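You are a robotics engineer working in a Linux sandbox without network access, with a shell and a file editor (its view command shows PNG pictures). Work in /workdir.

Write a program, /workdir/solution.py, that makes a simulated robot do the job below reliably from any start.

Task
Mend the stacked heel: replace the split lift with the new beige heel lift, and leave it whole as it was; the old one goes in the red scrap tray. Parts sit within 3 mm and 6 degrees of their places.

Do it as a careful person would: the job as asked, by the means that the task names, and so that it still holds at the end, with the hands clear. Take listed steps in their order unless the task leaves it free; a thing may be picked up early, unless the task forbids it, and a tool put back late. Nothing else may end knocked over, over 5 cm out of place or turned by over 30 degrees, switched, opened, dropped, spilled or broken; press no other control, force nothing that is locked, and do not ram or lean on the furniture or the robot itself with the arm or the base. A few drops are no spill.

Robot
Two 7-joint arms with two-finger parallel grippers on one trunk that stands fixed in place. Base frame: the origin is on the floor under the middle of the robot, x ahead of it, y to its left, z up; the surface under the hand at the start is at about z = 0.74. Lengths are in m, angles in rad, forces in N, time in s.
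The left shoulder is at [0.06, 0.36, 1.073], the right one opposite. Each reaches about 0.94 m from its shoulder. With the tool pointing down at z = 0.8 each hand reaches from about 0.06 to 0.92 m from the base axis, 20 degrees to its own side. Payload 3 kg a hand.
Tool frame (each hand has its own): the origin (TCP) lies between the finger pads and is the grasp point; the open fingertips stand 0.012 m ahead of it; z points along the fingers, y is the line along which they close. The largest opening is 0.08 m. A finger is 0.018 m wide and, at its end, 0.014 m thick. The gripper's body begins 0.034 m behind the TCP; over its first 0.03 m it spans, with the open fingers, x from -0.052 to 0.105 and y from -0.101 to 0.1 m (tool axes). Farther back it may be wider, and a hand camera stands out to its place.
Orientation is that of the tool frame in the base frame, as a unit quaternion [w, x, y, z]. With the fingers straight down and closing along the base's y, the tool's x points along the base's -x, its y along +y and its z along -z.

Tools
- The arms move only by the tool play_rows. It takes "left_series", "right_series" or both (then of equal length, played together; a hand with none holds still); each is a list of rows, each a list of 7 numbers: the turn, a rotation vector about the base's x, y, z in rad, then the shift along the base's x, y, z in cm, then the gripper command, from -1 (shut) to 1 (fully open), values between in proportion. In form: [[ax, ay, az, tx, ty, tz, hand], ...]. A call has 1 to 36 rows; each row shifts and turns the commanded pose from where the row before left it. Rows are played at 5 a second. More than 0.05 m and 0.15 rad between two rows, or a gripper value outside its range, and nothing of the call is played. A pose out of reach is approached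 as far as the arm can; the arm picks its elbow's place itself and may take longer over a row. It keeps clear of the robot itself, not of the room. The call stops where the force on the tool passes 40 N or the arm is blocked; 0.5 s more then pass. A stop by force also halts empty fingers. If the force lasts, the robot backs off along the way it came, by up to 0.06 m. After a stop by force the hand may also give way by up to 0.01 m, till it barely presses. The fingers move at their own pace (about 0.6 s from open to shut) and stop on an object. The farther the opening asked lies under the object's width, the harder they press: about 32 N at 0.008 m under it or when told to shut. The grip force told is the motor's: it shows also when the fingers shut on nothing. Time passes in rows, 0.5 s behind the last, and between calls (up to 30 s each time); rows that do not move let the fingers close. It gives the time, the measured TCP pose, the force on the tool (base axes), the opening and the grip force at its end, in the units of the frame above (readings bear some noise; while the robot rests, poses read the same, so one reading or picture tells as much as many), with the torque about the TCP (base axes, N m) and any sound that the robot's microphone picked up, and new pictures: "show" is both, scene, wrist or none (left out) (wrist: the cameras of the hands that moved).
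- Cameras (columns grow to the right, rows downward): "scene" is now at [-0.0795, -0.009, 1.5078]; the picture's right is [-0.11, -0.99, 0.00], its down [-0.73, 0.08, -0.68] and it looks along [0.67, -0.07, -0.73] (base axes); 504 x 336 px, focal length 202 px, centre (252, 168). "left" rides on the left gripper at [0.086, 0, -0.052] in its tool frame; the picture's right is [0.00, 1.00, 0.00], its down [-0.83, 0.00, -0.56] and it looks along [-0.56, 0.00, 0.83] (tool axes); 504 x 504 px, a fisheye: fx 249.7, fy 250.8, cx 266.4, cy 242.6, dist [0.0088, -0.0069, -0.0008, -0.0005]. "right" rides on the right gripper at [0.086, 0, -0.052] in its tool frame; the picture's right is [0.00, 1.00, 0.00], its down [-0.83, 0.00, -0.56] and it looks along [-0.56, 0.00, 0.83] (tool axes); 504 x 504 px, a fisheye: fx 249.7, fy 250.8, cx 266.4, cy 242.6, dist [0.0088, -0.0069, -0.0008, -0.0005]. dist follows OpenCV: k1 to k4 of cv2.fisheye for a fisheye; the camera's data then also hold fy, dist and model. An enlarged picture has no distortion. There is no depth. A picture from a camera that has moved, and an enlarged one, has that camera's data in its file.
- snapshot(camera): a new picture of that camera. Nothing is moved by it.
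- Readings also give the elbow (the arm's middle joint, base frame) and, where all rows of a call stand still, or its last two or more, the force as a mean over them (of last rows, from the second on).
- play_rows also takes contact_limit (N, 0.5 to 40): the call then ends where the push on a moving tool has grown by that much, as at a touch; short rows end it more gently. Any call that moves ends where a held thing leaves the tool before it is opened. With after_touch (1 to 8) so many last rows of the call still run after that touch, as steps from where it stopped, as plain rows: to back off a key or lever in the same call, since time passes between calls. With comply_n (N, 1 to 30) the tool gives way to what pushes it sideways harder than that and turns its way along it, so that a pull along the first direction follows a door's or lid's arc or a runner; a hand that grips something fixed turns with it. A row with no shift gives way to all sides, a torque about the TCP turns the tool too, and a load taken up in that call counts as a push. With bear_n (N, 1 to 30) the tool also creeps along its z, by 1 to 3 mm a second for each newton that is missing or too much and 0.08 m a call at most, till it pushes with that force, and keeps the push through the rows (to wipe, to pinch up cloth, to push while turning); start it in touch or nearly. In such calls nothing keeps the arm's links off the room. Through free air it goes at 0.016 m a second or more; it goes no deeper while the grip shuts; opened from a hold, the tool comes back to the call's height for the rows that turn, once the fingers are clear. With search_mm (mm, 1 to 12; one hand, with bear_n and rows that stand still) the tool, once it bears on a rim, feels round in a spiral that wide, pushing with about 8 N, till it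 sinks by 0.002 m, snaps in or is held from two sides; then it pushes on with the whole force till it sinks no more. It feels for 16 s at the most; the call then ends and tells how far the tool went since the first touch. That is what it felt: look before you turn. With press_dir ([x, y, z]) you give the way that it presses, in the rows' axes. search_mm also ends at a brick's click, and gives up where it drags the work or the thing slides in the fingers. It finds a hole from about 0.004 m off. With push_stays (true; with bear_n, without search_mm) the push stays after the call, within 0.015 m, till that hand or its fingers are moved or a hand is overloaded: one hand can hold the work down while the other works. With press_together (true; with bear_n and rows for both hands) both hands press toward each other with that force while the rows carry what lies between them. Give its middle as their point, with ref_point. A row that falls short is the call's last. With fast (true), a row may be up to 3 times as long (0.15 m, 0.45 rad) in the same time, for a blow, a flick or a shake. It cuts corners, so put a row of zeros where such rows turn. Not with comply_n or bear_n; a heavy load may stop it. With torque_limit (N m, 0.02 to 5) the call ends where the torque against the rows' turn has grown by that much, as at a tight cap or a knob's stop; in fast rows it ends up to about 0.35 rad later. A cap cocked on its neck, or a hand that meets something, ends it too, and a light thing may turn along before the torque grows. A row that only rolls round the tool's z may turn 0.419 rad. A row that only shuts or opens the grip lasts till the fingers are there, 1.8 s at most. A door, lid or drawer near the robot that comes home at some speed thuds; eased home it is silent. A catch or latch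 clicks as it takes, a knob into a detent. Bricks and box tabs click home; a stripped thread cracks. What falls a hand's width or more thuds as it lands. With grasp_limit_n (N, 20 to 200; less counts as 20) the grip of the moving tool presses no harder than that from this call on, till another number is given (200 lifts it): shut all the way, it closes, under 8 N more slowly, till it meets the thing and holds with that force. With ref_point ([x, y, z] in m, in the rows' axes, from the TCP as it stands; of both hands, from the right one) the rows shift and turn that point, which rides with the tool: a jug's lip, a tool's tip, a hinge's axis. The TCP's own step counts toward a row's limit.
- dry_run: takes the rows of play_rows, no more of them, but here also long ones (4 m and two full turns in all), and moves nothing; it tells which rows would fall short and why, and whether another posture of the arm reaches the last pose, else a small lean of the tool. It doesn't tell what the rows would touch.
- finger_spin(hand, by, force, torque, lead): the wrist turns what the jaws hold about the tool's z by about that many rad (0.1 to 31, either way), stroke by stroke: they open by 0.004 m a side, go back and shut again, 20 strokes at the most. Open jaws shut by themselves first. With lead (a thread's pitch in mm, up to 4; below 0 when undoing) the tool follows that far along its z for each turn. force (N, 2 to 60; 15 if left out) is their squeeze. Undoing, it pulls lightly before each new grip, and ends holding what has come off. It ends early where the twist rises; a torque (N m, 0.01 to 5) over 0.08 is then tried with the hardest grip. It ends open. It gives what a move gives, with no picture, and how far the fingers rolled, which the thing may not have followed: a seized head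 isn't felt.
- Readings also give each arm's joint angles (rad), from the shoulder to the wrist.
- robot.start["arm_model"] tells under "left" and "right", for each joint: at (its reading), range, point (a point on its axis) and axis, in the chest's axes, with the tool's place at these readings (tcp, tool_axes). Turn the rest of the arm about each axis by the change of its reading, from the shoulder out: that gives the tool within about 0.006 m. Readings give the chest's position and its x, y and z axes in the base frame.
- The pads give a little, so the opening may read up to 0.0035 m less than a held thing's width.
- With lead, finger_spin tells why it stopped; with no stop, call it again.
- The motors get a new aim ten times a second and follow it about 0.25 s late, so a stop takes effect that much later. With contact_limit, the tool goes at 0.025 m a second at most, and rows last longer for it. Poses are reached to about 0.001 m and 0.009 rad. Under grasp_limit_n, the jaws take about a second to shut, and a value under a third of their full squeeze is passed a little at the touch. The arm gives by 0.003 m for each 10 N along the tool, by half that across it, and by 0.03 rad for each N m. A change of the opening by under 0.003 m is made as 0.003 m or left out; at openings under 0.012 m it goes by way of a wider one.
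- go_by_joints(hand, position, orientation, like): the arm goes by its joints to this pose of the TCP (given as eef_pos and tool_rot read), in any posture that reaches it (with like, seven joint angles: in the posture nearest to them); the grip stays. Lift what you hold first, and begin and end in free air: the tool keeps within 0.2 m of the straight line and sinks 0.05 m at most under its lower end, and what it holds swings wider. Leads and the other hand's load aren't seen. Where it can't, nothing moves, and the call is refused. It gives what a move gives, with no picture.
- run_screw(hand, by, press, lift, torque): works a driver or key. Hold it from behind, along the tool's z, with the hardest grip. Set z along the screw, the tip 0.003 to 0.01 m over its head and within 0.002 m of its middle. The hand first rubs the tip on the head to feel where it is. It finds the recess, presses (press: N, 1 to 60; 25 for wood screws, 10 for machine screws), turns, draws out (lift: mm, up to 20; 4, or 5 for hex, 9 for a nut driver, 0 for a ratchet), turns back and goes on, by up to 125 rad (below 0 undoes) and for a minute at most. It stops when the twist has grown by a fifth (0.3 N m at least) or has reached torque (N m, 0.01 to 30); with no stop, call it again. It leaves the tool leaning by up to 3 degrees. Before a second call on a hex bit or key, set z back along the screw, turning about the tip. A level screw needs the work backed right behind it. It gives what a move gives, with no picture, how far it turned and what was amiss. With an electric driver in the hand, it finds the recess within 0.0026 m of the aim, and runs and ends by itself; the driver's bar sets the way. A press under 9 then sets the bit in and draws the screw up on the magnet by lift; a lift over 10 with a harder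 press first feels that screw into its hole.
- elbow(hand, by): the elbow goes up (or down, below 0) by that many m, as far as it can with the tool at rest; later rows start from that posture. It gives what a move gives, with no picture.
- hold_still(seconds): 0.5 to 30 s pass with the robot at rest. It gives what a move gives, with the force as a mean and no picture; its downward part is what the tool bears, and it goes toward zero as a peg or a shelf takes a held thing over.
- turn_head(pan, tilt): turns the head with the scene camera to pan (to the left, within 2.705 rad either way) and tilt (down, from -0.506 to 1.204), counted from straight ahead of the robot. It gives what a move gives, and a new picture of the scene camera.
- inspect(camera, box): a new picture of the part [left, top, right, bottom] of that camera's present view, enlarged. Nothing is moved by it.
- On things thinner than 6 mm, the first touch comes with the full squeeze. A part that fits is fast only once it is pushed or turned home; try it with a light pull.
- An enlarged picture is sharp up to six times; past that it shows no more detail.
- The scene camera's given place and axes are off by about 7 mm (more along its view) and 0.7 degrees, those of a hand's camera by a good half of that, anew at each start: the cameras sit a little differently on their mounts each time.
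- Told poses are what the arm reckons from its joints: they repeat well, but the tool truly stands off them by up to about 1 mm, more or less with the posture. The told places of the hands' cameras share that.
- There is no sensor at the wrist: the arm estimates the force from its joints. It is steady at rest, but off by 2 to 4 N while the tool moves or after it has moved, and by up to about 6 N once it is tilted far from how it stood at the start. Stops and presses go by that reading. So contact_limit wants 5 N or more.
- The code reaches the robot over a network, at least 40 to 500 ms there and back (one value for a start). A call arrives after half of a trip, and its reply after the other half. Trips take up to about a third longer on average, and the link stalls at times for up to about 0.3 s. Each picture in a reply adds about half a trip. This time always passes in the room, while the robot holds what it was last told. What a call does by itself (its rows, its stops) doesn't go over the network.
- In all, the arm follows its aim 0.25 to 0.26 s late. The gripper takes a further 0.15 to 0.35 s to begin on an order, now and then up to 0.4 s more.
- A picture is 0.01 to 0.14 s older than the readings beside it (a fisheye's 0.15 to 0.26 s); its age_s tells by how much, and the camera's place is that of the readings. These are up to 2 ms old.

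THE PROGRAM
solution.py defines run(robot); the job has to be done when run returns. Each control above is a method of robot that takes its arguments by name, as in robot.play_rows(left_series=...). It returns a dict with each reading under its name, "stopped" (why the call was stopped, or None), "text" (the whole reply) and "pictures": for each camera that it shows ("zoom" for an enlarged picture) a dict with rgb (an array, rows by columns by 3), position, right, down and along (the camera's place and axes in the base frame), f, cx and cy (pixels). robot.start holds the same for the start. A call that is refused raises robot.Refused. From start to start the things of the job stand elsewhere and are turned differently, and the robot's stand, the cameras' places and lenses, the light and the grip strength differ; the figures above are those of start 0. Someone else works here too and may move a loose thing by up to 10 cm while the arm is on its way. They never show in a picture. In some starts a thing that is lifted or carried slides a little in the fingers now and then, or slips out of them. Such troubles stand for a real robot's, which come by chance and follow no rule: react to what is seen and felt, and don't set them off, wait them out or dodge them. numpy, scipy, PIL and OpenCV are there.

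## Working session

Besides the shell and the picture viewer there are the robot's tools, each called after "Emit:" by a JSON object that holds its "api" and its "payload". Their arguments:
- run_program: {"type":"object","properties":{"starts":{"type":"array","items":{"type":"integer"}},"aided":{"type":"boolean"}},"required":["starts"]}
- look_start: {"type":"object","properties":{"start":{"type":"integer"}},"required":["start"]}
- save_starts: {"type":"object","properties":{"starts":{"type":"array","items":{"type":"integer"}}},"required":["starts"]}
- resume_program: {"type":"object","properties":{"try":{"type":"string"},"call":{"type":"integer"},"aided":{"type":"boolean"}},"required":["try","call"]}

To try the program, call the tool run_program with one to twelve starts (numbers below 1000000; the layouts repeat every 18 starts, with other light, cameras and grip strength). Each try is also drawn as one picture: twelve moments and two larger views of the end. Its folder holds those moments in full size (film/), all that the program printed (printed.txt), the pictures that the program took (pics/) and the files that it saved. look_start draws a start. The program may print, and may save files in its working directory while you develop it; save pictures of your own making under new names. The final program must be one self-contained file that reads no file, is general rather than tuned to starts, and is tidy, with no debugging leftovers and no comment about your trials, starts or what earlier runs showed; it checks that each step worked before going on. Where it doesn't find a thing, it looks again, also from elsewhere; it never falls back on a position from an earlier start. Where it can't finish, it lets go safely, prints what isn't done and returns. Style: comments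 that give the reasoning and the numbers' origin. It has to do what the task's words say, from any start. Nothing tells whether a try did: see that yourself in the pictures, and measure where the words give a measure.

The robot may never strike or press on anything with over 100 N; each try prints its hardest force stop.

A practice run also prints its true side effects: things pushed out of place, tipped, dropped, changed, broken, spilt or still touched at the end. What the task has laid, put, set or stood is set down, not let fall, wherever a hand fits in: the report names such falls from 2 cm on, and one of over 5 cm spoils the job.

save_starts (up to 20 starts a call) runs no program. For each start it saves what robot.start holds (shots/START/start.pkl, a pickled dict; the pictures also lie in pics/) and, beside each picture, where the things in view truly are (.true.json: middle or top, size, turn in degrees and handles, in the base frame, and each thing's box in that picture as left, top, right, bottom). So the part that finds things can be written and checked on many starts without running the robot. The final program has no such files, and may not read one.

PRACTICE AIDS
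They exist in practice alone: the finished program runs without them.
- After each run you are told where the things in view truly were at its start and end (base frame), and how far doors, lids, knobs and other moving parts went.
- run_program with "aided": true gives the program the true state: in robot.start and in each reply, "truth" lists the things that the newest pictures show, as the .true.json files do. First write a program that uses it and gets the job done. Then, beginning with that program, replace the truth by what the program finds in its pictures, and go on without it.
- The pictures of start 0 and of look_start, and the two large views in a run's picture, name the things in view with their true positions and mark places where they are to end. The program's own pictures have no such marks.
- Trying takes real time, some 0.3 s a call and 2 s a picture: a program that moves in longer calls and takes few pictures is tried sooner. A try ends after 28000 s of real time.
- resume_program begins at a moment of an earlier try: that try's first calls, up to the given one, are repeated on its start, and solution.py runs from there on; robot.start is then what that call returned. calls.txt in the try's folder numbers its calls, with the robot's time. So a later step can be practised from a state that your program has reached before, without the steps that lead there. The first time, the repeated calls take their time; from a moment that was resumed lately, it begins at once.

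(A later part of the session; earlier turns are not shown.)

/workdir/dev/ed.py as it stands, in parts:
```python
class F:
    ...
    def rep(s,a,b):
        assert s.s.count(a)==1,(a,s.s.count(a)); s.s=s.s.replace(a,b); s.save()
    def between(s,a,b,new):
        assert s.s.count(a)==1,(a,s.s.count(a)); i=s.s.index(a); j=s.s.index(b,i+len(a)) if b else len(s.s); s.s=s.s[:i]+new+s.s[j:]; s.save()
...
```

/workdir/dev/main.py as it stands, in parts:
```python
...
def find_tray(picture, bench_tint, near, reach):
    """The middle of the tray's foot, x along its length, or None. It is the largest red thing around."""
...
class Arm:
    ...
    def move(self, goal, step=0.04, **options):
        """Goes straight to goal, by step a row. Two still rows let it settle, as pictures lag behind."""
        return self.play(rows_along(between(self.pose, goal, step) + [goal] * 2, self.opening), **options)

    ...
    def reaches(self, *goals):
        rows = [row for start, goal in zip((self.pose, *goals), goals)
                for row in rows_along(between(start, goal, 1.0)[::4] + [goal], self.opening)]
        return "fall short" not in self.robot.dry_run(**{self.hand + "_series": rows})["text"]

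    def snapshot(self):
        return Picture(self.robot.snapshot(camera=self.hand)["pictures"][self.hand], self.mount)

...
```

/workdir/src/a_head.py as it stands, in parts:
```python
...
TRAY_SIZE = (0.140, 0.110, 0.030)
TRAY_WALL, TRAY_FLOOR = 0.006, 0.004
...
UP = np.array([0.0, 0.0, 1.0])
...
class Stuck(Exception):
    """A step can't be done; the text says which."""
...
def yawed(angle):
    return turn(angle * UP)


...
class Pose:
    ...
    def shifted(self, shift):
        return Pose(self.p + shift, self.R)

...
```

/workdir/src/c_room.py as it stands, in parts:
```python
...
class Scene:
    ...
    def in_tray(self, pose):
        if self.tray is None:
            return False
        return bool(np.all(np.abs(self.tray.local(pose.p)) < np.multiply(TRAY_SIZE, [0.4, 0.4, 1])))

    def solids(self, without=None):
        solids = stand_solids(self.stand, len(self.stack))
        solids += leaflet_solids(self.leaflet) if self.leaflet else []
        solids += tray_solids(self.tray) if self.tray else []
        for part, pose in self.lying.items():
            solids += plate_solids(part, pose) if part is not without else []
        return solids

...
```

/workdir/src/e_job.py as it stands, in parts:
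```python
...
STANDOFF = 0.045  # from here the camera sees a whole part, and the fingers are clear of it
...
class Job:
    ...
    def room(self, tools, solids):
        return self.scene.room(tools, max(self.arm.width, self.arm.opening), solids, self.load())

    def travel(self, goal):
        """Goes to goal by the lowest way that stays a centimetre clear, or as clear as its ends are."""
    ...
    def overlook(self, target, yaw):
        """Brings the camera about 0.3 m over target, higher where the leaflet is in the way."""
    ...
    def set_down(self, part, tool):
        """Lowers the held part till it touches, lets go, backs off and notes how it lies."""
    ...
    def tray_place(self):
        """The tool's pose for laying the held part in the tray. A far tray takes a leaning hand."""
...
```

```bash
cd /workdir; cat src/e_job.py
```

```text
# ---------------------------------------------------------------- the job

# How far a part may be off a guess: shifts along and turns about its x, y and z.
UNCALIBRATED = (0.008, 0.008, 0.008, 0.008, 0.008, 0.12)
ON_PINS = (0.001, 0.001, 0.0002, 0.004, 0.004, 0.02)
FLAT = (0.004, 0.004, 0.0004, 0.008, 0.008, 0.15)
ASKEW = (0.005, 0.005, 0.010, 0.25, 0.25, 0.2)
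IN_HAND = (0.003, 0.001, 0.0006, 0.01, 0.03, 0.04)
SLID = (0.008, 0.002, 0.004, 0.04, 0.25, 0.12)
SEEN = 0.45  # share of edges met: a plate gives 0.5 to 0.95, the bench's speckle up to 0.35

STANDOFF = 0.045  # from here the camera sees a whole part, and the fingers are clear of it
TOUCH_HEIGHT = 0.153  # of the TCP over the bench when shut fingers touch the top piece's ribs
STEPS = 40  # for one part; an untroubled transfer takes two


class Job:
    def __init__(self, robot):
        self.robot, self.arm, self.scene = robot, Arm(robot, "right"), Scene()
        self.heel_sightings = []
        self.left_to_do = ["the heel isn't taken apart", "the split lift isn't in the tray",
                           "the heel isn't rebuilt with the new lift", "the top piece isn't pressed home"]

    def run(self):
        self.clear_the_view()
        self.find_heel()
        self.calibrate()
        self.survey()
        self.search(NEW, self.scene.stand.p - [0.12, 0.05, 0])  # no heel is opened without its new lift
        for part in OLD_STACK[:0:-1]:
            self.transfer(part, self.park)
        self.left_to_do.pop(0)
        self.transfer(SPLIT, self.scrap)
        self.left_to_do.pop(0)
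        for part in NEW_STACK:
            self.transfer(part, self.thread)
        self.left_to_do.pop(0)
        self.press_home()
        self.left_to_do.pop(0)

    def finish(self):
        """Sets down whatever is still held and lifts the hand clear."""
        arm = self.arm
        try:
            if arm.held:
                self.park(arm.held)
        except (Slipped, Blocked, Stuck):
            with suppress(Slipped):
                if arm.held:
                    arm.feel(arm.pose, arm.pose.at_height(self.scene.bench_z), 0.003)
            arm.let_go(0.014)
        arm.move(Pose([*arm.pose.p[:2], max(arm.pose.p[2], BENCH_Z + 0.31)], arm.pose.R), 0.02)

    # ------------------------------------------------------------ getting about

    def load(self):
        arm = self.arm
        return arm.hold @ (outline(arm.held, 0.008)[0] - THICK * UP) if arm.held else ()

    def room(self, tools, solids):
        return self.scene.room(tools, max(self.arm.width, self.arm.opening), solids, self.load())

    def travel(self, goal):
        """Goes to goal by the lowest way that stays a centimetre clear, or as clear as its ends are."""
        here, solids = self.arm.pose, self.scene.solids()
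        wanted = min(0.01, self.room([here, goal], solids) - 0.001)
        for height in (0.0, *(self.scene.bench_z + np.arange(0.1, 0.4, 0.03))):
            way = [here, *(end.at_height(height) for end in (here, goal) if end.p[2] < height), goal]
            if self.room([pose for leg in zip(way, way[1:]) for pose in between(*leg, 0.015)], solids) > wanted:
                break
        poses = [here] + [pose for leg in zip(way, way[1:]) for pose in between(*leg, 0.03)[1:]]
        if not self.arm.play(rows_along(poses + [goal] * 2, self.arm.opening)):
            raise Blocked

    def overlook(self, target, yaw):
        """Brings the camera about 0.3 m over target, higher where the leaflet is in the way."""
        place = target + yawed(yaw) @ [0.04, 0, 0]
        place[:2] = SHOULDER + unit(place[:2] - SHOULDER) * np.clip(radius_of(place), 0.35, 0.74)
        for height in (0.24, 0.28, 0.32):
            tool = Pose([*place[:2], self.scene.bench_z + height], yawed(yaw) @ DOWN)
            if self.room([tool], self.scene.solids()) > 0.015:
                break
        self.travel(tool)
        return self.arm.snapshot()

    # ------------------------------------------------------------ the first look round

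    def clear_the_view(self):
        left = Arm(self.robot, "left")
        left.move(left.pose.at_height(1.2))
        left.move(Pose([0.35, 0.55, 1.2], DOWN))
        self.arm.move(self.arm.pose.at_height(1.15))

    def fit(self, picture, plates, guess, spread):
        return fit_plates(picture, plates, self.scene.bench_tint, guess, spread)

    def find_heel(self):
        """Finds the stand's plate from high up and makes sure by the stack that stands over it."""
        arm, scene = self.arm, self.scene
        for x, y in ((0.58, -0.02), (0.54, 0.12), (0.66, -0.16), (0.72, 0.04), (0.48, -0.12)):
            # Going by joints keeps the shoulder from flipping where the upper arm passes the vertical.
            bearing = np.arctan2(y - SHOULDER[1], x - SHOULDER[0])
            qx, qy, qz, qw = Rotation.from_matrix(turn([0, 0.2, 0]) @ DOWN).as_quat()
            try:
                arm.reading = self.robot.go_by_joints(hand="right", position=[x, y, 1.15], orientation=[qw, qx, qy, qz],
                                                      like=[bearing, 0.3, 0.0, 1.5, 0.0, 1.2, bearing])
            except self.robot.Refused:
                arm.move(Pose([x, y, 1.15], turn([0, 0.2, 0]) @ DOWN))
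            arm.stay(2)
            picture = arm.snapshot()
            scene.bench_tint = bench_tint_in(picture)
            scene.stand = find_stand(picture, scene.bench_tint)
            if scene.stand is not None:
                top = scene.seat(len(OLD_STACK) - 1)
                arm.move(scene.stand @ Pose([-0.06, 0, HEEL_HEIGHT + 0.1], DOWN))
                pose, share = self.fit(arm.close_up(top.p, 0.06), OLD_STACK, top, UNCALIBRATED)
                if share > SEEN:
                    scene.stand = level([*pose.p[:2], BENCH_Z], pose.yaw)
                    return
                arm.move(arm.pose.at_height(1.15))
        raise Stuck("the heel wasn't found")

    def calibrate(self):
        """Works out the camera's mount from views all round the heel and a touch on its top."""
        arm, scene = self.arm, self.scene
        views, top = [], scene.seat(len(OLD_STACK) - 1)
        for yaw, back, height in ((0.0, 0.06, 0.10), (1.4, 0.0, 0.035), (-0.8, 0.0, 0.035), (0.0, 0.0, 0.03),
                                  (0.7, 0.02, 0.05), (-0.4, 0.02, 0.06)):
            arm.move(top @ Pose(R=yawed(yaw)) @ Pose([-back, 0, height], DOWN))
            arm.stay(2)
            picture = arm.close_up(top.p - 1.5 * THICK * UP, 0.052)
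            pose, share = self.fit(picture, OLD_STACK, top, UNCALIBRATED)
            if share > SEEN:
                views.append((picture, pose))
            if len(views) == 4:
                break
        if len(views) < 3:
            raise Stuck("the heel can't be seen well enough")
        _, top, _ = calibrated(views, top, 0.003)
        scene.stand = level([*top.p[:2], BENCH_Z], top.yaw)
        scene.stand = scene.stand.at_height(self.touch_top(0.012) - TOUCH_HEIGHT)
        arm.mount, top, _ = calibrated(views, scene.seat(len(OLD_STACK) - 1), 0.0002)
        scene.stand = level([*top.p[:2], scene.bench_z], top.yaw)

    def touch_top(self, doubt, force=None):
        """The TCP's height when the shut fingers touch the top piece, after pressing it with force."""
        arm = self.arm
        touch = self.scene.stand @ Pose([0, 0, TOUCH_HEIGHT], DOWN)
        arm.move(backed(touch, 0.02))
        arm.grip(0.0)
        if not arm.feel(backed(touch, doubt), backed(touch, -doubt), 0.001):
            raise Stuck("there is no top piece where the heel should be")
        if force:
            arm.stay(10, bear_n=force)
        height = arm.pose.p[2]
        arm.move(backed(touch, 0.02), 0.01)
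        return height

    def survey(self):
        """Maps the bench from over the stand's near side, where the shoe hides neither leaflet nor tray."""
        arm, scene = self.arm, self.scene
        arm.grip(MAX_OPENING)
        arm.move(arm.pose.at_height(scene.bench_z + 0.3))
        for x, y in ((-0.02, 0.0), (0.08, -0.08), (-0.08, 0.06)):
            arm.move(scene.stand @ Pose([x, y, 0.37], DOWN))
            picture = arm.snapshot()
            scene.leaflet = scene.leaflet or find_leaflet(picture, scene.bench_tint, scene.stand)
            scene.tray = scene.tray or find_tray(picture, scene.bench_tint, scene.stand.p, 0.42)
            scene.bare = np.vstack([scene.bare, bare_places(picture, scene.bench_tint, scene.stand)])
            if scene.leaflet and scene.tray:
                return
        if scene.tray is None:
            raise Stuck("the scrap tray wasn't found")

    # ------------------------------------------------------------ finding a loose part

    def measure(self, part, guess):
        """The pose of a loose part that lies near guess, from a close-up; or None."""
        scene = self.scene
        picture = self.arm.close_up(guess.p, 0.058)
        ground = scene.bench_z + (TRAY_FLOOR if scene.in_tray(guess) else 0.0) + THICK
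        pose, share = None, 0.0
        if abs(guess.p[2] - ground) < 0.012:
            pose, share = self.fit(picture, [part], level([*guess.p[:2], ground], guess.yaw), FLAT)
        if share < 0.7:  # it may lie on something
            askew, askew_share = self.fit(picture, [part], guess, ASKEW)
            if askew_share > share + 0.1:
                pose, share = askew, askew_share
        return pose if share > SEEN and likeness(face_tint(picture, part, pose) - scene.bench_tint, part) > 0.2 else None

    def looks_like(self, picture, part, pose):
        """Whether, of all loose parts, this one's tint suits the place best. It needs the hand far off."""
        tint = face_tint(picture, part, pose) - self.scene.bench_tint
        return part is min([part, *self.scene.lying],
                           key=lambda other: np.linalg.norm((tint - other.tint) / [0.05, 0.05, 0.18]))

    def search(self, part, near):
        """Looks for a loose part from over near, then from all round the stand, and notes where it lies."""
        scene = self.scene
        scene.lying.pop(part, None)
        places = [(near, 0.0), (near, 1.5)] + [(scene.stand @ [x, y, 0], yaw) for x, y, yaw in (
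            (-0.16, -0.14, 0.0), (-0.16, 0.08, 0.0), (0.1, -0.16, 0.0), (0.05, -0.2, 1.5), (0.06, 0.1, 0.0),
            (0.22, -0.12, 0.0), (-0.26, 0.0, 1.5), (0.0, 0.0, 3.0))]
        self.arm.grip(MAX_OPENING)
        for place, yaw in places:
            picture = self.overlook(np.array([*place[:2], scene.bench_z]), yaw)
            on_bench = np.array([*picture.camera.p[:2], scene.bench_z + THICK]) + yawed(yaw) @ [0.06, 0, 0]
            guesses = spot_plates(picture, part, scene.bench_tint, on_bench, 0.24)[:3]
            if NEW in scene.lying or len(scene.stack) < len(OLD_STACK):  # only a fall leaves one on the shoe
                guesses += spot_plates(picture, part, scene.bench_tint, scene.stand @ [0.06, 0, 0.13], 0.12)[:2]
            for guess in guesses:
                if not self.looks_like(picture, part, guess) or (guess.p[2] < scene.bench_z + 0.05
                                                                 and scene.hides(picture.camera.p, guess.p)):
                    continue
                pose = self.measure(part, guess)
                if pose is not None:
                    scene.lying[part] = pose
                    return
        raise Stuck(f"the {part.name} wasn't found")

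    # ------------------------------------------------------------ taking hold

    def transfer(self, part, deliver):
        """Takes a part from wherever it is and delivers it. After a mishap it goes on from what is known."""
        arm, scene = self.arm, self.scene
        for _ in range(STEPS):
            try:
                if arm.held:
                    if deliver(part):
                        return
                elif part in scene.stack:
                    self.take_off(part)
                elif part in scene.lying:
                    self.pick_up(part)
                else:
                    self.recover(part)
            except Slipped:
                print(f"The {part.name} slipped out of the fingers.")
            except Blocked:
                print(f"The hand met something while working on the {part.name}; backing off.")
                with suppress(Slipped):
                    arm.move(arm.pose.shifted(0.04 * UP), 0.01)
        raise Stuck(f"the {part.name} couldn't be brought to its place")

    def recover(self, part):
        """Finds a part that was lost near the hand. One that fell over the pins is taken off them again,
        like any other, so that it ends up set down and not dropped."""
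        arm, scene = self.arm, self.scene
        place = arm.pose.p
        arm.move(arm.pose.shifted(0.03 * UP), 0.01)
        if np.linalg.norm(scene.stand.local(place)[:2]) < 0.05 and self.is_seated(part):
            scene.stack.append(part)
        else:
            self.search(part, place)

    def close_on(self, part, pose, span):
        """Shuts the fingers on a part at pose; the opening tells whether that is what they hold."""
        arm = self.arm
        opening = arm.opening
        arm.grip(0.0)
        if not -0.0045 < arm.width - span < 0.0015:  # the pads give by up to 3.5 mm
            arm.grip(opening)
            return False
        hold = arm.pose.inverse() @ pose
        arm.held, arm.hold = part, hold.shifted([0, -hold.p[1], 0])
        return True

    def take_off(self, part):
        """Draws the uppermost plate straight up off the pins."""
        arm, scene = self.arm, self.scene
        seat = scene.seat(len(scene.stack) - 1)
        arm.grip(part.width + 0.018)
        self.travel(self.over_pins(PLAIN.inverse(), 0.012))
        if arm.feel(backed(seat @ PLAIN, 0.01), seat @ PLAIN):
            raise Blocked
        # Seen from here the plate looks as it will in the fingers, so the camera's errors are the same
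        # for the pins' place now and for the held plate's later, and they drop out of the aim.
        pose, share = self.fit(arm.close_up(seat.p - THICK * UP, 0.042), scene.stack, seat, ON_PINS)
        if share > 0.9 * SEEN:
            self.heel_sightings.append([*pose.p[:2], pose.yaw])
            x, y, yaw = np.median(self.heel_sightings, 0)
            scene.stand = level([x, y, scene.bench_z], yaw)
        if not self.close_on(part, scene.seat(len(scene.stack) - 1), part.width):
            return
        scene.stack.pop()
        # A push fit lets go only once the arm has stretched, by 3 mm for each 10 N, so the pull is slow.
        if not arm.move(arm.pose.shifted(0.016 * UP), 0.0012):
            arm.let_go(0.018)
            scene.stack.append(part)
            return
        arm.move(arm.pose.at_height(self.over_pins(arm.hold, 0.014).p[2]), 0.005)

    def plan_grasp(self, part, pose):
        """The best grasp for which the hand has room, on its way in too, and reach; or None."""
        solids, asked = self.scene.solids(part), 0
        for grasp in grasps_for(part):
            tool = pose @ grasp.tool
            way_in = [backed(tool, by) for by in (0, 0.012, 0.025, STANDOFF)]
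            if wrist_allows(tool) and all(self.scene.room([p], grasp.opening, solids) > 0 for p in way_in):
                if self.arm.reaches(way_in[-1], tool):
                    return grasp
                asked += 1
                if asked == 12:
                    break
        return None

    def pick_up(self, part):
        """Picks up a loose part, looking again from close by, since it may have been moved meanwhile."""
        arm, scene = self.arm, self.scene
        pose = scene.lying[part]
        grasp = self.plan_grasp(part, pose)
        if grasp is None:
            self.drag(part, pose)
            return
        arm.grip(grasp.opening)
        self.travel(backed(pose @ grasp.tool, STANDOFF))
        seen = self.measure(part, pose)
        if seen is None:
            print(f"The {part.name} isn't where it was.")
            self.search(part, pose.p)
            return
        scene.lying[part] = seen
        tool = seen @ grasp.tool
        if np.linalg.norm(seen.p - pose.p) > 0.015 or scene.room([tool], grasp.opening, scene.solids(part)) < -0.001:
            return
        arm.feel(backed(tool, 0.016), tool, 0.002)
        if np.linalg.norm(arm.pose.p - tool.p) > 0.0025 or not self.close_on(
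                part, seen, np.ptp((grasp.tool.local(outline(part, 0.002)[0]))[:, 1])):
            arm.move(backed(tool, STANDOFF), 0.01)
            return
        del scene.lying[part]
        arm.move(arm.pose.shifted(STANDOFF * unit(UP - tool.R[:, 2])), 0.01)

    def plan_drag(self, part, pose):
        """The tool's pose with the shut fingertips near the part's rim, and a way from there into the open."""
        scene, solids = self.scene, self.scene.solids(part)
        compass = [yawed(angle)[:, 0] for angle in np.arange(16) * np.pi / 8]
        start, ways, tools = np.array([*pose.p[:2], scene.bench_z + THICK / 2]), [], []
        for out in compass:
            path = start + np.linspace(0, 0.06, 12)[:, None] * out
            gaps = np.min([solid.distance(path) for solid in solids], 0)
            # The part must stay on the bench and come no nearer to what it touches.
            if (np.linalg.norm(scene.bare - path[-1], axis=1).min() < 0.04
                    and np.all(np.diff(np.minimum(gaps, 0.5 * part.length)) > -0.001)):
                ways.append((gaps[-1], 0.06 * out))
        for lean, out, yaw in product((0.0, 0.25, 0.5, 0.7), compass[::2], np.arange(24) * np.pi / 12):
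            axes = turn(lean * np.cross(UP, out)) @ yawed(yaw) @ DOWN
            tips = finger_points(0.0) @ axes.T
            lowest = tips[tips[:, 2] < tips[:, 2].min() + 0.001].mean(0)
            tool = Pose(pose @ (0.32 * part.width * unit(out @ pose.R * [1, 1, 0])) - lowest, axes)
            if wrist_allows(tool):
                tools.append((min(scene.room([tool], 0.0, solids), 0.006) - 0.004 * lean, tool))
        for tool, way in product(best_first(tools)[:40], best_first(ways)):
            path = [backed(tool, 0.03), *between(tool, tool.shifted(way), 0.02)]
            if scene.room(path, 0.0, solids) > 0 and self.arm.reaches(*path[:2], path[-1]):
                return tool, way
        raise Stuck(f"there is no room to take the {part.name}")

    def drag(self, part, pose):
        """Draws a hemmed-in part into the open with the fingertips, which grip it better than the bench does."""
        arm = self.arm
        tool, way = self.plan_drag(part, pose)
        arm.grip(0.0)
        self.travel(backed(tool, 0.03))
        del self.scene.lying[part]
        if arm.feel(backed(tool, 0.012), tool.shifted(-0.005 * UP)):
            arm.move(arm.pose.shifted(way), 0.004, bear_n=6, press_dir=[0, 0, -1])

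    # ------------------------------------------------------------ putting down

    def set_down(self, part, tool):
        """Lowers the held part till it touches, lets go, backs off and notes how it lies."""
        arm = self.arm
        arm.feel(tool.shifted(0.012 * UP), tool.shifted(-0.006 * UP), 0.0012)
        pose = arm.pose @ arm.hold
        self.scene.lying[part] = level(pose.p, pose.yaw)
        arm.let_go(0.007)
        arm.move(arm.pose.shifted(STANDOFF * UP), 0.01)
        seen = self.measure(part, self.scene.lying[part])
        if seen is None:
            self.search(part, pose.p)
        else:
            self.scene.lying[part] = seen

    def parking_place(self):
        """Where the held part is to lie: on bare bench, where the plain grasp can take it again.

        It is best near the heel, off the way to the tray, and where no other part lies on the way to it.
        """
        arm, scene = self.arm, self.scene
        places = scene.bare[(radius_of(scene.bare) > 0.33) & (radius_of(scene.bare) < 0.72)]
        heel = scene.stand.p[:2]

        def off_way(points, goals):
            way = goals - heel
            share = np.clip(((points - heel) * way).sum(-1) / (way * way).sum(-1), 0, 1)
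            return np.linalg.norm(points - heel - share[..., None] * way, axis=-1)

        costs = np.abs(np.linalg.norm(places[:, :2] - heel, axis=1) - 0.19)
        costs += 3 * np.maximum(0.15 - off_way(places[:, :2], scene.tray.p[:2]), 0)
        for other in (pose.p[:2] for pose in scene.lying.values()):
            costs += np.where(np.linalg.norm(places[:, :2] - other, axis=1) < 0.088, np.inf, 0)
            costs += 2 * np.maximum(0.07 - np.minimum(off_way(other, places[:, :2]), off_way(places[:, :2], other)), 0)
        solids = scene.solids()
        turns = (0.0, 0.5, -0.5, 1.0, 1.57, 2.3, 3.0)
        options = [(cost + 0.04 * abs(by), place, by) for cost, place in zip(costs, places) for by in turns
                   if np.isfinite(cost)]
        for _, place, by in sorted(options, key=lambda option: option[0]):
            pose = level([*place[:2], scene.bench_z + THICK], scene.stand.yaw + by)
            tool, plain = pose @ arm.hold.inverse(), pose @ PLAIN
            # Checked 12 mm up, the room is that beside the hand and not the bench under its fingertips.
            if (wrist_allows(tool) and wrist_allows(plain)
                    and scene.room([plain.shifted(0.012 * UP)], MAX_OPENING, solids) > 0.012
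                    and scene.room([tool.shifted(0.006 * UP)], arm.width + 0.01, solids) > 0):
                return tool
        raise Stuck("there is no free place on the bench")

    def park(self, part):
        tool = self.parking_place()
        self.travel(tool.shifted(STANDOFF * UP))
        self.set_down(part, tool)
        return True

    def tray_place(self):
        """The tool's pose for laying the held part in the tray. A far tray takes a leaning hand."""
        arm, scene = self.arm, self.scene
        solids, load = scene.solids(), self.load()
        lean_axis = np.cross(unit(np.append(scene.tray.p[:2] - SHOULDER, 0)), UP)
        for lean in (0.0, 0.1, 0.2, 0.3, 0.4, 0.5):
            options = []
            for yaw, x, y in product(np.arange(-1, 3.3, np.pi / 8), (0, -0.006, -0.015, 0.006), (0, -0.008, 0.008)):
                pose = Pose(scene.tray @ [x, y, TRAY_FLOOR], turn(lean * lean_axis) @ yawed(scene.tray.yaw + yaw))
                tool = pose @ arm.hold.inverse()
                lowest = (tool @ np.vstack([finger_points(arm.width + 0.007), load]))[:, 2].min()
                tool = tool.shifted((scene.bench_z + TRAY_FLOOR - lowest) * UP)
                if wrist_allows(tool):
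                    way_in = [tool.shifted(by * UP) for by in (0.002, 0.04)]
                    sides = [solid for solid in solids if solid.frame.p[2] > scene.bench_z]
                    options.append((scene.room(way_in, arm.width + 0.007, sides, load) - 0.05 * np.hypot(x, y), tool))
            room, tool = max(options, key=lambda option: option[0])
            if room > -0.001 and arm.reaches(tool.shifted(0.09 * UP), tool.shifted([0.01, 0, -0.005])):
                return tool
        raise Stuck("the scrap tray is out of reach")

    def scrap(self, part):
        """Lays the held part in the tray, which is loose and so is looked at again from close by."""
        arm, scene = self.arm, self.scene
        for _ in range(3):
            tool = self.tray_place()
            self.travel(tool.shifted(0.09 * UP))
            known = scene.tray
            tray = find_tray(arm.snapshot(), scene.bench_tint, known.p, 0.2)
            for yaw in (0.0, 1.5):
                tray = tray or find_tray(self.overlook(known.p, yaw), scene.bench_tint, known.p, 0.25)
            if tray is None:
                raise Stuck("the scrap tray wasn't found")
            scene.tray = tray
            if np.linalg.norm(tray.p - known.p) < 0.012 and np.linalg.norm(arm.pose.p[:2] - tool.p[:2]) < 0.01:
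                break
        tool = self.tray_place()
        self.travel(tool.shifted(STANDOFF * UP))
        self.set_down(part, tool)
        return scene.in_tray(scene.lying[part])

    # ------------------------------------------------------------ rebuilding

    def over_pins(self, hold, gap):
        """The tool's pose that holds a plate square over the pins, its underside gap above their tips."""
        return self.scene.stand @ Pose([0, 0, PIN_HEIGHT + THICK + gap]) @ hold.inverse()

    def look_in_hand(self):
        """Measures how the held part lies in the fingers, and tells whether it could."""
        arm = self.arm
        picture = arm.close_up(arm.pose @ arm.hold.p, 0.045)
        guess = arm.pose @ arm.hold
        pose, share = self.fit(picture, [arm.held], guess, IN_HAND)
        if share < 0.6:
            slid, slid_share = self.fit(picture, [arm.held], guess, SLID)
            if slid_share > share + 0.1:
                pose, share = slid, slid_share
        if share > 0.9 * SEEN:
            arm.hold = arm.pose.inverse() @ pose
        return share > 0.9 * SEEN

    def holds_plainly(self):
        off = self.arm.hold.inverse() @ PLAIN.inverse()
        return np.linalg.norm(turn_vector(off.R)) < 0.15 and np.all(np.abs(off.p) < [0.014, 0.004, 0.007])

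    def thread(self, part):
        """Lowers the held part over the pins onto the stack. One held awry is set down and taken anew."""
        arm, scene = self.arm, self.scene
        if self.holds_plainly():
            self.travel(self.over_pins(arm.hold, 0.014))
        if not (self.holds_plainly() and self.look_in_hand() and self.holds_plainly()):
            self.park(part)
            return False
        seated = scene.seat(len(scene.stack)) @ arm.hold.inverse()
        allowed = 0.003 if part is TOP else 0.0015  # the top piece's last 1.5 mm take a press
        arm.feel(self.over_pins(arm.hold, 0.008), seated.shifted(-0.003 * UP))
        if arm.pose.p[2] - seated.p[2] > allowed:
            arm.stay(2, bear_n=8, search_mm=4)  # it stands on the pins' tips: feel round for them
        if arm.pose.p[2] - seated.p[2] > allowed:
            arm.move(arm.pose.at_height(self.over_pins(arm.hold, 0.014).p[2]), 0.003)
            self.park(part)
            return False
        if part is TOP:
            arm.stay(8, bear_n=25)
        arm.let_go(0.012)
        arm.move(arm.pose.at_height(self.over_pins(PLAIN.inverse(), 0.014).p[2]), 0.01)
        if self.is_seated(part):
            scene.stack.append(part)
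        return part in scene.stack

    def is_seated(self, part):
        """Whether a look from behind the heel shows the part lying squarely on the stack."""
        arm, scene = self.arm, self.scene
        seat = scene.seat(len(scene.stack))
        arm.grip(MAX_OPENING)
        arm.move(scene.stand @ Pose([-0.01, 0, PIN_HEIGHT + 0.035], DOWN))
        picture = arm.close_up(seat.p, 0.05)
        pose, share = self.fit(picture, [part], seat, (0.0015, 0.0015, 0.001, 0.01, 0.01, 0.03))
        return (share > 0.9 * SEEN and np.linalg.norm(pose.p - seat.p) < 0.003
                and likeness(face_tint(picture, part, pose) - scene.bench_tint, part) > 0.2)

    def press_home(self):
        """Presses the top piece with the shut fingers till it feels as low as it did at the start."""
        for force in (25, 30, 30):
            self.touch_top(0.006, force)
            if self.touch_top(0.004) - self.scene.bench_z < TOUCH_HEIGHT + 0.0008:
                return
        raise Stuck("the top piece stands proud")


def run(robot):
    job = Job(robot)
    try:
        job.run()
    except (Stuck, Blocked, robot.Refused) as trouble:
        print(f"Stopped: {str(trouble) or 'the hand is blocked'}. Not done: {'; '.join(job.left_to_do)}.")
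    else:
        print("The heel is mended and the split lift lies in the scrap tray.")
    job.finish()
```

```bash
cd /workdir; cat dev/build.sh; cat dev/hooks.py; cat dev/summ.py; cat dev/lg.sh; cat dev/resume.py; cat dev/ed.py; cat dev/off.py; cat dev/mont.py; ls runs | tail -30
```

```text
#!/bin/bash
# build.sh [dev|clean] [extra file]
cd /workdir; cat src/[a-z]_*.py > dev/main.py
if [ "$1" = clean ]; then cp dev/main.py solution.py; else cat dev/main.py dev/hooks.py $2 > solution.py; fi
python3 -m py_compile solution.py && wc -l dev/main.py


# ======== development logging only ========
import builtins, pickle, time, traceback
_log=open('log.txt','w')
def L(*a): builtins.print(*a,file=_log,flush=True)
def print(*a): builtins.print(*a); L('PRINT',*a)
_SZ={TOP:0.044,RED:0.047,CREAM:0.051,BROWN:0.055,NEW:0.059}
class _S: truth=[]; n=0; calls=0; depth=0; t=0; job=None
def _true(part):
    for t in _S.truth:
        if (part is SPLIT and t['name']=='split lift') or (part is TOP and t['name']=='rubber top piece') or (part not in(SPLIT,TOP) and t['name']=='heel lift' and abs(t['size'][0]-_SZ[part])<0.001): return t
def _f(x):
    if isinstance(x,Pose):
        if x.R[2,2]<-0.3: return 'T(%.4f %.4f %.4f y%.0f t%.0f)'%(*x.p,np.degrees(Pose(R=x.R@DOWN).yaw),180-np.degrees(x.tilt))
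        return 'P(%.4f %.4f %.4f y%.1f t%.1f)'%(*x.p,np.degrees(x.yaw),np.degrees(x.tilt))
    if isinstance(x,Part): return x.name
    if isinstance(x,Grasp): return 'G(%s o%.3f)'%(_f(x.tool),x.opening)
    if isinstance(x,np.ndarray): return str(np.round(x,4))
    if isinstance(x,float): return '%.4f'%x
    if isinstance(x,(tuple,list)): return '('+', '.join(map(_f,x))+')'
    if isinstance(x,Picture) or callable(x): return ''
    return str(x)
class _Proxy:
    def __init__(s,r): s.r=r; s.start=r.start; s.Refused=r.Refused; _S.truth=r.start.get('truth',[])
    def __getattr__(s,name):
        def call(**k):
            try: r=getattr(s.r,name)(**k)
            except s.r.Refused as e: L('REFUSED',name,e); raise
            _S.calls+=1; _S.t=r.get('t',_S.t)
            if _S.job: _keep()
            if r.get('pictures') and 'truth' in r: _S.truth=r['truth']
            ind='  '*_S.depth
            if name=='dry_run': L(ind+'dry',r['text'][:150].replace('\n',' '))
            elif name in('play_rows','go_by_joints'):
                h='left' if 'left_series' in k or k.get('hand')=='left' else 'right'
                o={a:b for a,b in k.items() if 'series' not in a and a not in('position','orientation','like','hand')}
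                L(ind+'#%d t%.1f'%(_S.calls,r['t']),h[0],len(k.get(h+'_series',[])),o or '',_f(pose_in(r,h)),'w%.4f'%r[h+'_width'],'F',r[h+'_force'],'J',np.round(r[h+'_joint angles'],1).tolist() if len(k.get(h+'_series',[0]*9))>8 else '',('STOP '+r['stopped'][:110]) if r['stopped'] else '',r.get('heard') or '', r['text'][-200:].replace('\n',' ') if 'search_mm' in k else '')
            return r
        return call
_PARTS={p.name:p for p in (SPLIT,NEW,BROWN,CREAM,RED,TOP)}
def _enc(x):
    if isinstance(x,Pose): return {'__pose':(x.p.tolist(),x.R.tolist())}
    if isinstance(x,Part): return '__part'+x.name
    if isinstance(x,np.ndarray): return {'__arr':np.round(x,6).tolist(),'f32':x.dtype==np.float32}
    if isinstance(x,dict): return {_enc(k):_enc(v) for k,v in x.items()}
    if isinstance(x,(list,tuple,set)): return [_enc(v) for v in x]
    return x.item() if isinstance(x,np.generic) else x
def _dec(x):
    if isinstance(x,str) and x.startswith('__part'): return _PARTS[x[6:]]
    if isinstance(x,dict):
        if '__pose' in x: return Pose(x['__pose'][0],np.array(x['__pose'][1]))
        if '__arr' in x: return np.array(x['__arr'],np.float32 if x['f32'] else float)
        return {_dec(k):_dec(v) for k,v in x.items()}
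    return [_dec(v) for v in x] if isinstance(x,list) else x
_st=open('states.pkl','wb')
def _keep():
    j=_S.job; a=j.arm
    pickle.dump((_S.calls,_enc(dict(scene=vars(j.scene),job={k:v for k,v in vars(j).items() if k not in('robot','arm','scene')},arm={k:v for k,v in vars(a).items() if k not in('robot','reading','lens')}))),_st); _st.flush()
def _resume(robot,state):
    p=_Proxy(robot); start=dict(robot.start)
    if 'right_eef_pos' not in start: start=dict(robot.hold_still(seconds=0.5))
    start['pictures']=p.snapshot(camera='right')['pictures']; p.start=start
    job=Job(p); state=_dec(state)
    vars(job.scene).update(state['scene']); vars(job.arm).update(state['arm']); vars(job).update(state['job'])
    return job
_fit=fit_plates
def fit_plates(picture,plates,bt,guess,spread):
    pose,q=_fit(picture,plates,bt,guess,spread); t=_true(plates[-1]); _S.n+=1; e=''
    if t:
        e='err %s yaw %.1f true tilt %s'%(np.round((pose@[0,0,-0.004]-t['centre'])*1e3,1),np.degrees(wrapped(pose.yaw-np.radians(t['yaw']))),t.get('tilt'))
    if t and _S.job and _S.job.arm.held: e+=' truehold %s'%np.round((_S.job.arm.pose.local(t['centre'])-[0,0,0.01])*1e3,1)
    kind=[k for k,v in globals().items() if v is spread and k.isupper()]
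    L('  '*_S.depth+'FIT%03d'%_S.n,plates[-1].name,len(plates),kind,_f(pose),'q%.2f'%q,e,'tint',np.round(face_tint(picture,plates[-1],pose)-bt,2))
    if _S.job: pickle.dump(dict(shot={k:(cv2.imencode('.png',v)[1] if k=='rgb' else v) for k,v in picture.shot.items()},camera=(picture.camera.p,picture.camera.R),plates=[p.name for p in plates],bt=bt,guess=(guess.p,guess.R),spread=spread,pose=(pose.p,pose.R),q=q,true=t),open('fit%03d.pkl'%_S.n,'wb'))
    return pose,q
def _wrap(f,name,method):
    def g(*a,**k):
        L('  '*_S.depth+'>'+name,*[_f(x) for x in a[method:]][:3 if method else 0]); _S.depth+=1
        try: r=f(*a,**k)
        finally: _S.depth-=1
        if r is not None and not isinstance(r,Picture): L('  '*_S.depth+'<'+name,_f(r)[:400])
        return r
    return g
for _n,_v in list(vars(Job).items()):
    if callable(_v) and _n not in('__init__','run','load','room','fit','over_pins','holds_plainly','travel'): setattr(Job,_n,_wrap(_v,_n,1))
for _n in('find_stand','find_leaflet','find_tray','calibrated','spot_plates','find_border'): globals()[_n]=_wrap(globals()[_n],_n,0)
_init=Job.__init__
def _i(s,r): _init(s,r); _S.job=s
Job.__init__=_i
_run=run
def run(robot):
    p=_Proxy(robot); L('truth',[(t['name'],t.get('centre') or t.get('top'),t['yaw']) for t in _S.truth if t['name'] in('rubber top piece','heel leaflet','scrap tray') or (t['name']=='heel lift' and t['centre'][2]<0.8)])
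    try: _run(p)
    except Exception: L(traceback.format_exc()); builtins.print(traceback.format_exc()[-600:])
    L('END calls',_S.calls,'t',_S.t)
#!/usr/bin/env python3
# summ.py RUNPREFIX : short digest of each log
import sys,glob,re,numpy as np
for d in sorted(sum([glob.glob('/workdir/runs/%s*'%a) for a in sys.argv[1:]],[]),key=lambda d:(d.split('/')[-1][:3],int(re.findall(r'\d+',d)[-1]))):
    try: L=open(d+'/log.txt').read().split('\n')
    except Exception as e: print(d,'no log'); continue
    out=[]; q={}; E={}
    for i,l in enumerate(L):
        s=l.strip()
        if s.startswith('FIT'):
            k=re.search(r"\[('?\w*'?)\]",s).group(1).strip("'") or 'SEAT'; q.setdefault(k,[]).append(float(re.search(r' q(\d\.\d+)',s).group(1)))
        if s.startswith('PRINT') and 'is mended' not in s: out.append('%d:%s'%(i+1,s[6:90]))
        if 'Traceback' in s or s.startswith('REFUSED'): out.append('%d:%s'%(i+1,s[:90]))
        if 'search_mm' in s: out.append('%d:SPIRAL'%(i+1))
        if 'STOP' in s and 'contact_limit' not in s and 'left the tool' not in s: out.append('%d:STOP %s'%(i+1,s.split('STOP')[1][:70]))
        if re.match(r'<(take_off|pick_up|thread|scrap|is_seated|look_in_hand|close_on) False',s): out.append('%d:%s'%(i+1,s[1:-6]+'=F'))
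        if s.startswith('>search') and len([x for x in L[:i] if '>search' in x]): out.append('%d:search'%(i+1))
        if s.startswith('>drag'): out.append('%d:drag'%(i+1))
    print(d.split('/')[-1],[l for l in L if l.startswith('END')],'OK' if any('is mended' in l for l in L) else 'NOT DONE',' '.join('%s%.2f'%(k[:4],min(v)) for k,v in q.items()))
    for o in out: print('    ',o)
#!/bin/bash
# lg.sh RUNDIR from to
sed -n "$2,$3p" /workdir/runs/$1/log.txt | sed 's/J \[[^]]*\]//; s/ J  */ /; s/  */ /g; s/{.contact_limit.: 6}/CL/; s/STOP stopped in row \([0-9]*\) (right hand): the force on the tool changed.*/touch\1/; s/true tilt/tt/' | cut -c1-${4:-170}
#!/usr/bin/env python3
# resume.py RUNDIR CALL codefile : builds solution.py so that it goes on from that call with the code given
import sys,pickle,subprocess,textwrap
d,call,code=sys.argv[1],int(sys.argv[2]),open(sys.argv[3]).read()
f=open('/workdir/runs/%s/states.pkl'%d,'rb'); st=None
try:
    while True:
        n,s=pickle.load(f)
        if n<=call+int(sys.argv[4] if len(sys.argv)>4 else 0): st=s
except EOFError: pass
open('/tmp/extra.py','w').write('''
def run(robot):
    job=_resume(robot,%r); arm,scene=job.arm,job.scene
    try:
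%s
    except Exception: L(traceback.format_exc()); builtins.print(traceback.format_exc()[-500:])
    L('END calls',_S.calls,'t',_S.t)
'''%(st,textwrap.indent(code,' '*8)))
subprocess.run(['/workdir/dev/build.sh','dev','/tmp/extra.py'])
class F:
    def __init__(s,p): s.p='/workdir/src/'+p; s.s=open(s.p).read()
    def rep(s,a,b):
        assert s.s.count(a)==1,(a,s.s.count(a)); s.s=s.s.replace(a,b); s.save()
    def between(s,a,b,new):
        assert s.s.count(a)==1,(a,s.s.count(a)); i=s.s.index(a); j=s.s.index(b,i+len(a)) if b else len(s.s); s.s=s.s[:i]+new+s.s[j:]; s.save()
    def save(s): open(s.p,'w').write(s.s)
import sys,pickle,numpy as np,cv2,types
sys.path.insert(0,'/workdir/dev')
from main import *
import main
PARTS={p.name:p for p in (SPLIT,NEW,BROWN,CREAM,RED,TOP)}
def dec(x):
    if isinstance(x,str) and x.startswith('__part'): return PARTS[x[6:]]
    if isinstance(x,dict):
        if '__pose' in x: return Pose(x['__pose'][0],np.array(x['__pose'][1]))
        if '__arr' in x: return np.array(x['__arr'],np.float32 if x['f32'] else float)
        return {dec(k):dec(v) for k,v in x.items()}
    return [dec(v) for v in x] if isinstance(x,list) else x
def state(run,call=1e9):
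    f=open('/workdir/runs/%s/states.pkl'%run,'rb'); st=None
    try:
        while True:
            n,s=pickle.load(f)
            if n<=call: st=s
    except EOFError: pass
    st=dec(st)
    class R:
        start=pickle.load(open('/workdir/shots/0/start.pkl','rb'))
    job=Job(R); vars(job.scene).update(st['scene']); vars(job.arm).update(st['arm']); vars(job).update(st['job'])
    job.arm.reaches=lambda *a: all(radius_of(p@np.array([0,0,-0.25]))<0.8 for p in a)
    return job
def fit_of(run,n):
    f=pickle.load(open('/workdir/runs/%s/fit%03d.pkl'%(run,n),'rb')); shot=dict(f['shot']); shot['rgb']=cv2.imdecode(shot['rgb'],1)
    pic=Picture(shot,Pose()); pic.camera=Pose(*f['camera']); f['pic']=pic; f['plates']=[PARTS[p] for p in f['plates']]; f['pose']=Pose(*f['pose']); f['guess']=Pose(*f['guess'])
    return f
def draw(pic,plates,pose,im=None,col=(0,255,0)):
    im=cv2.cvtColor(pic.shot['rgb'],cv2.COLOR_RGB2BGR) if im is None else im
    e=Edges(plates,0.002); k=e.in_view(pose.local(pic.camera.p))
    for u in pic.pixels(pose@e.points[k]): cv2.circle(im,(int(u[0]*4-2),int(u[1]*4-2)),3,col,-1,cv2.LINE_AA,2)
    return im
def plan_view(job,path):
    sc=job.scene; g=grid(np.arange(0.2,1.0,0.002),np.arange(-0.45,0.45,0.002),[0.0]); im=np.full((400,450,3),255,np.uint8)
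    for z,c in((0.1,(220,220,220)),(0.004,(120,120,120))):
        d=np.min([s.distance(g+[0,0,sc.bench_z+z]) for s in sc.solids()],0).reshape(400,450); im[d<0]=c
    for p in sc.bare: cv2.circle(im,(int((p[1]+0.45)/0.002),int((p[0]-0.2)/0.002)),1,(0,160,0),-1)
    im=im[::-1,::-1].copy()
    if path: cv2.imwrite(path,im)
    return im
import sys
from PIL import Image, ImageDraw
out=sys.argv[1]; cols=int(sys.argv[2]); fs=sys.argv[3:]
ims=[Image.open(f).convert('RGB') for f in fs]
w=max(i.size[0] for i in ims); h=max(i.size[1] for i in ims)
rows=(len(ims)+cols-1)//cols
M=Image.new('RGB',(w*cols,h*rows))
for i,im in enumerate(ims):
    M.paste(im,((i%cols)*w,(i//cols)*h)); ImageDraw.Draw(M).text(((i%cols)*w+3,(i//cols)*h+3),'/'.join(fs[i].split('/')[-3::2]),fill=(0,255,0))
M.save(out)
009_start14
009_start2
009_start4
009_start7
009_start9
010_start1
011_start1
012_start0
012_start2
012_start3
012_start4
012_start5
012_start6
012_start7
012_start8
012_start9
013_start0
014_start0
015_start0
016_start0
017_start0
018_start0
019_start0
020_start0
021_start0
022_start0
023_start0
024_start0
025_start0
026_start0
```

```bash
cd /workdir; dev/build.sh clean
```

```text
1346 dev/main.py
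```

Emit:
{"api": "run_program", "payload": {"starts": [10]}}

```text
start 10: the program ran to its end; ended at 383 s after 213 calls; force stops 0; side effects: none; picture: runs/027_start10/film.png
truly, at the start (base frame, m): heel lift middle [0.336, 0.109, 0.744], turned 173.0 degrees; heel lift middle [0.57, 0.07, 0.852], turned 0.0 degrees; heel lift middle [0.57, 0.07, 0.86], turned 0.0 degrees; heel lift middle [0.57, 0.07, 0.868], turned 0.0 degrees; rubber top piece middle [0.57, 0.07, 0.876], turned 0.0 degrees; split lift middle [0.57, 0.07, 0.844], turned 0.0 degrees; red scrap tray top [0.79, -0.08, 0.744], turned 0.0 degrees; heel leaflet middle [0.678, 0.33, 0.873], turned -14.0 degrees; scrap tray middle [0.79, -0.08, 0.755], turned 0.0 degrees
truly, at the end (base frame, m): heel lift middle [0.57, 0.07, 0.844], turned 0.0 degrees; heel lift middle [0.57, 0.07, 0.852], turned 0.0 degrees; heel lift middle [0.57, 0.07, 0.86], turned 0.0 degrees; heel lift middle [0.57, 0.071, 0.868], turned 0.0 degrees; rubber top piece middle [0.57, 0.07, 0.876], turned 0.0 degrees; split lift middle [0.788, -0.077, 0.748], turned 79.0 degrees; red scrap tray top [0.79, -0.08, 0.744], turned 0.0 degrees; heel leaflet middle [0.678, 0.33, 0.873], turned -14.0 degrees; scrap tray middle [0.79, -0.08, 0.755], turned 0.0 degrees
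The new beige lift isn't where it was.
The heel is mended and the split lift lies in the scrap tray.
```

```bash
cd /workdir; cat > /tmp/e1.py <<'EOF'
import sys; sys.path.insert(0,'/workdir/dev')
from ed import F
j=F('e_job.py')
j.between("    def scrap(self, part):","    # ------------------------------------------------------------ rebuilding",'''    def way_into_tray(self):
        """The tool's poses beside the tray, over it and in it.

        The first two hold the part a centimetre over the rim, so that it can't fall in from a height.
        """
        scene, inside = self.scene, self.tray_place()
        over = inside.shifted((TRAY_SIZE[2] - TRAY_FLOOR + 0.01) * UP)
        gates = [over.shifted(0.15 * out) for out in COMPASS]  # half the tray, half a part and 5 cm
        for beside in sorted(gates, key=lambda gate: np.linalg.norm(gate.p - scene.stand.p)):
            if self.room([beside.shifted(0.1 * UP), *between(beside, over, 0.02)], scene.solids()) > 0.004:
                return beside, over, inside
        raise Stuck("there is no way into the scrap tray")

    def look_at_tray(self):
        """Notes where the tray stands now, for it is loose, and tells whether that is where it stood."""
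        scene, known = self.scene, self.scene.tray
        tray = find_tray(self.arm.snapshot(), scene.bench_tint, known.p, 0.2)
        for yaw in (0.0, 1.5):
            tray = tray or find_tray(self.overlook(known.p - [0.15, 0, 0], yaw), scene.bench_tint, known.p, 0.25)
        if tray is None:
            raise Stuck("the scrap tray wasn't found")
        scene.tray = tray
        return np.linalg.norm(tray.p - known.p) < 0.02

    def scrap(self, part):
        """Lays the held part in the tray and tells whether it is then seen to lie there."""
        arm, scene = self.arm, self.scene
        self.travel(self.way_into_tray()[0].shifted(0.1 * UP))
        if not self.look_at_tray():
            return False
        beside, over, inside = self.way_into_tray()
        self.travel(beside)
        if not arm.move(over, 0.02):
            raise Blocked
        self.set_down(part, inside)
        self.travel(inside.shifted(0.12 * UP))
        self.look_at_tray()
        return scene.in_tray(scene.lying[part])

''')
j.rep("        compass = [yawed(angle)[:, 0] for angle in np.arange(16) * np.pi / 8]\n","")
j.rep("for out in compass:","for out in COMPASS:")
j.rep("compass[::2]","COMPASS[::2]")
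j.rep("STEPS = 40  # for one part; an untroubled transfer takes two\n","STEPS = 40  # for one part; an untroubled transfer takes two\nCOMPASS = [yawed(angle)[:, 0] for angle in np.arange(16) * np.pi / 8]\n")
j.rep("SLID = (0.008, 0.002, 0.004, 0.04, 0.25, 0.12)","SLID = (0.003, 0.001, 0.004, 0.02, 0.1, 0.06)")
j.rep("arm.reaches(tool.shifted(0.09 * UP), tool.shifted([0.01, 0, -0.005]))","arm.reaches(tool.shifted(STANDOFF * UP), tool.shifted([0.01, 0, -0.005]))")
EOF
python3 /tmp/e1.py; dev/build.sh dev
```

```text
1365 dev/main.py
```

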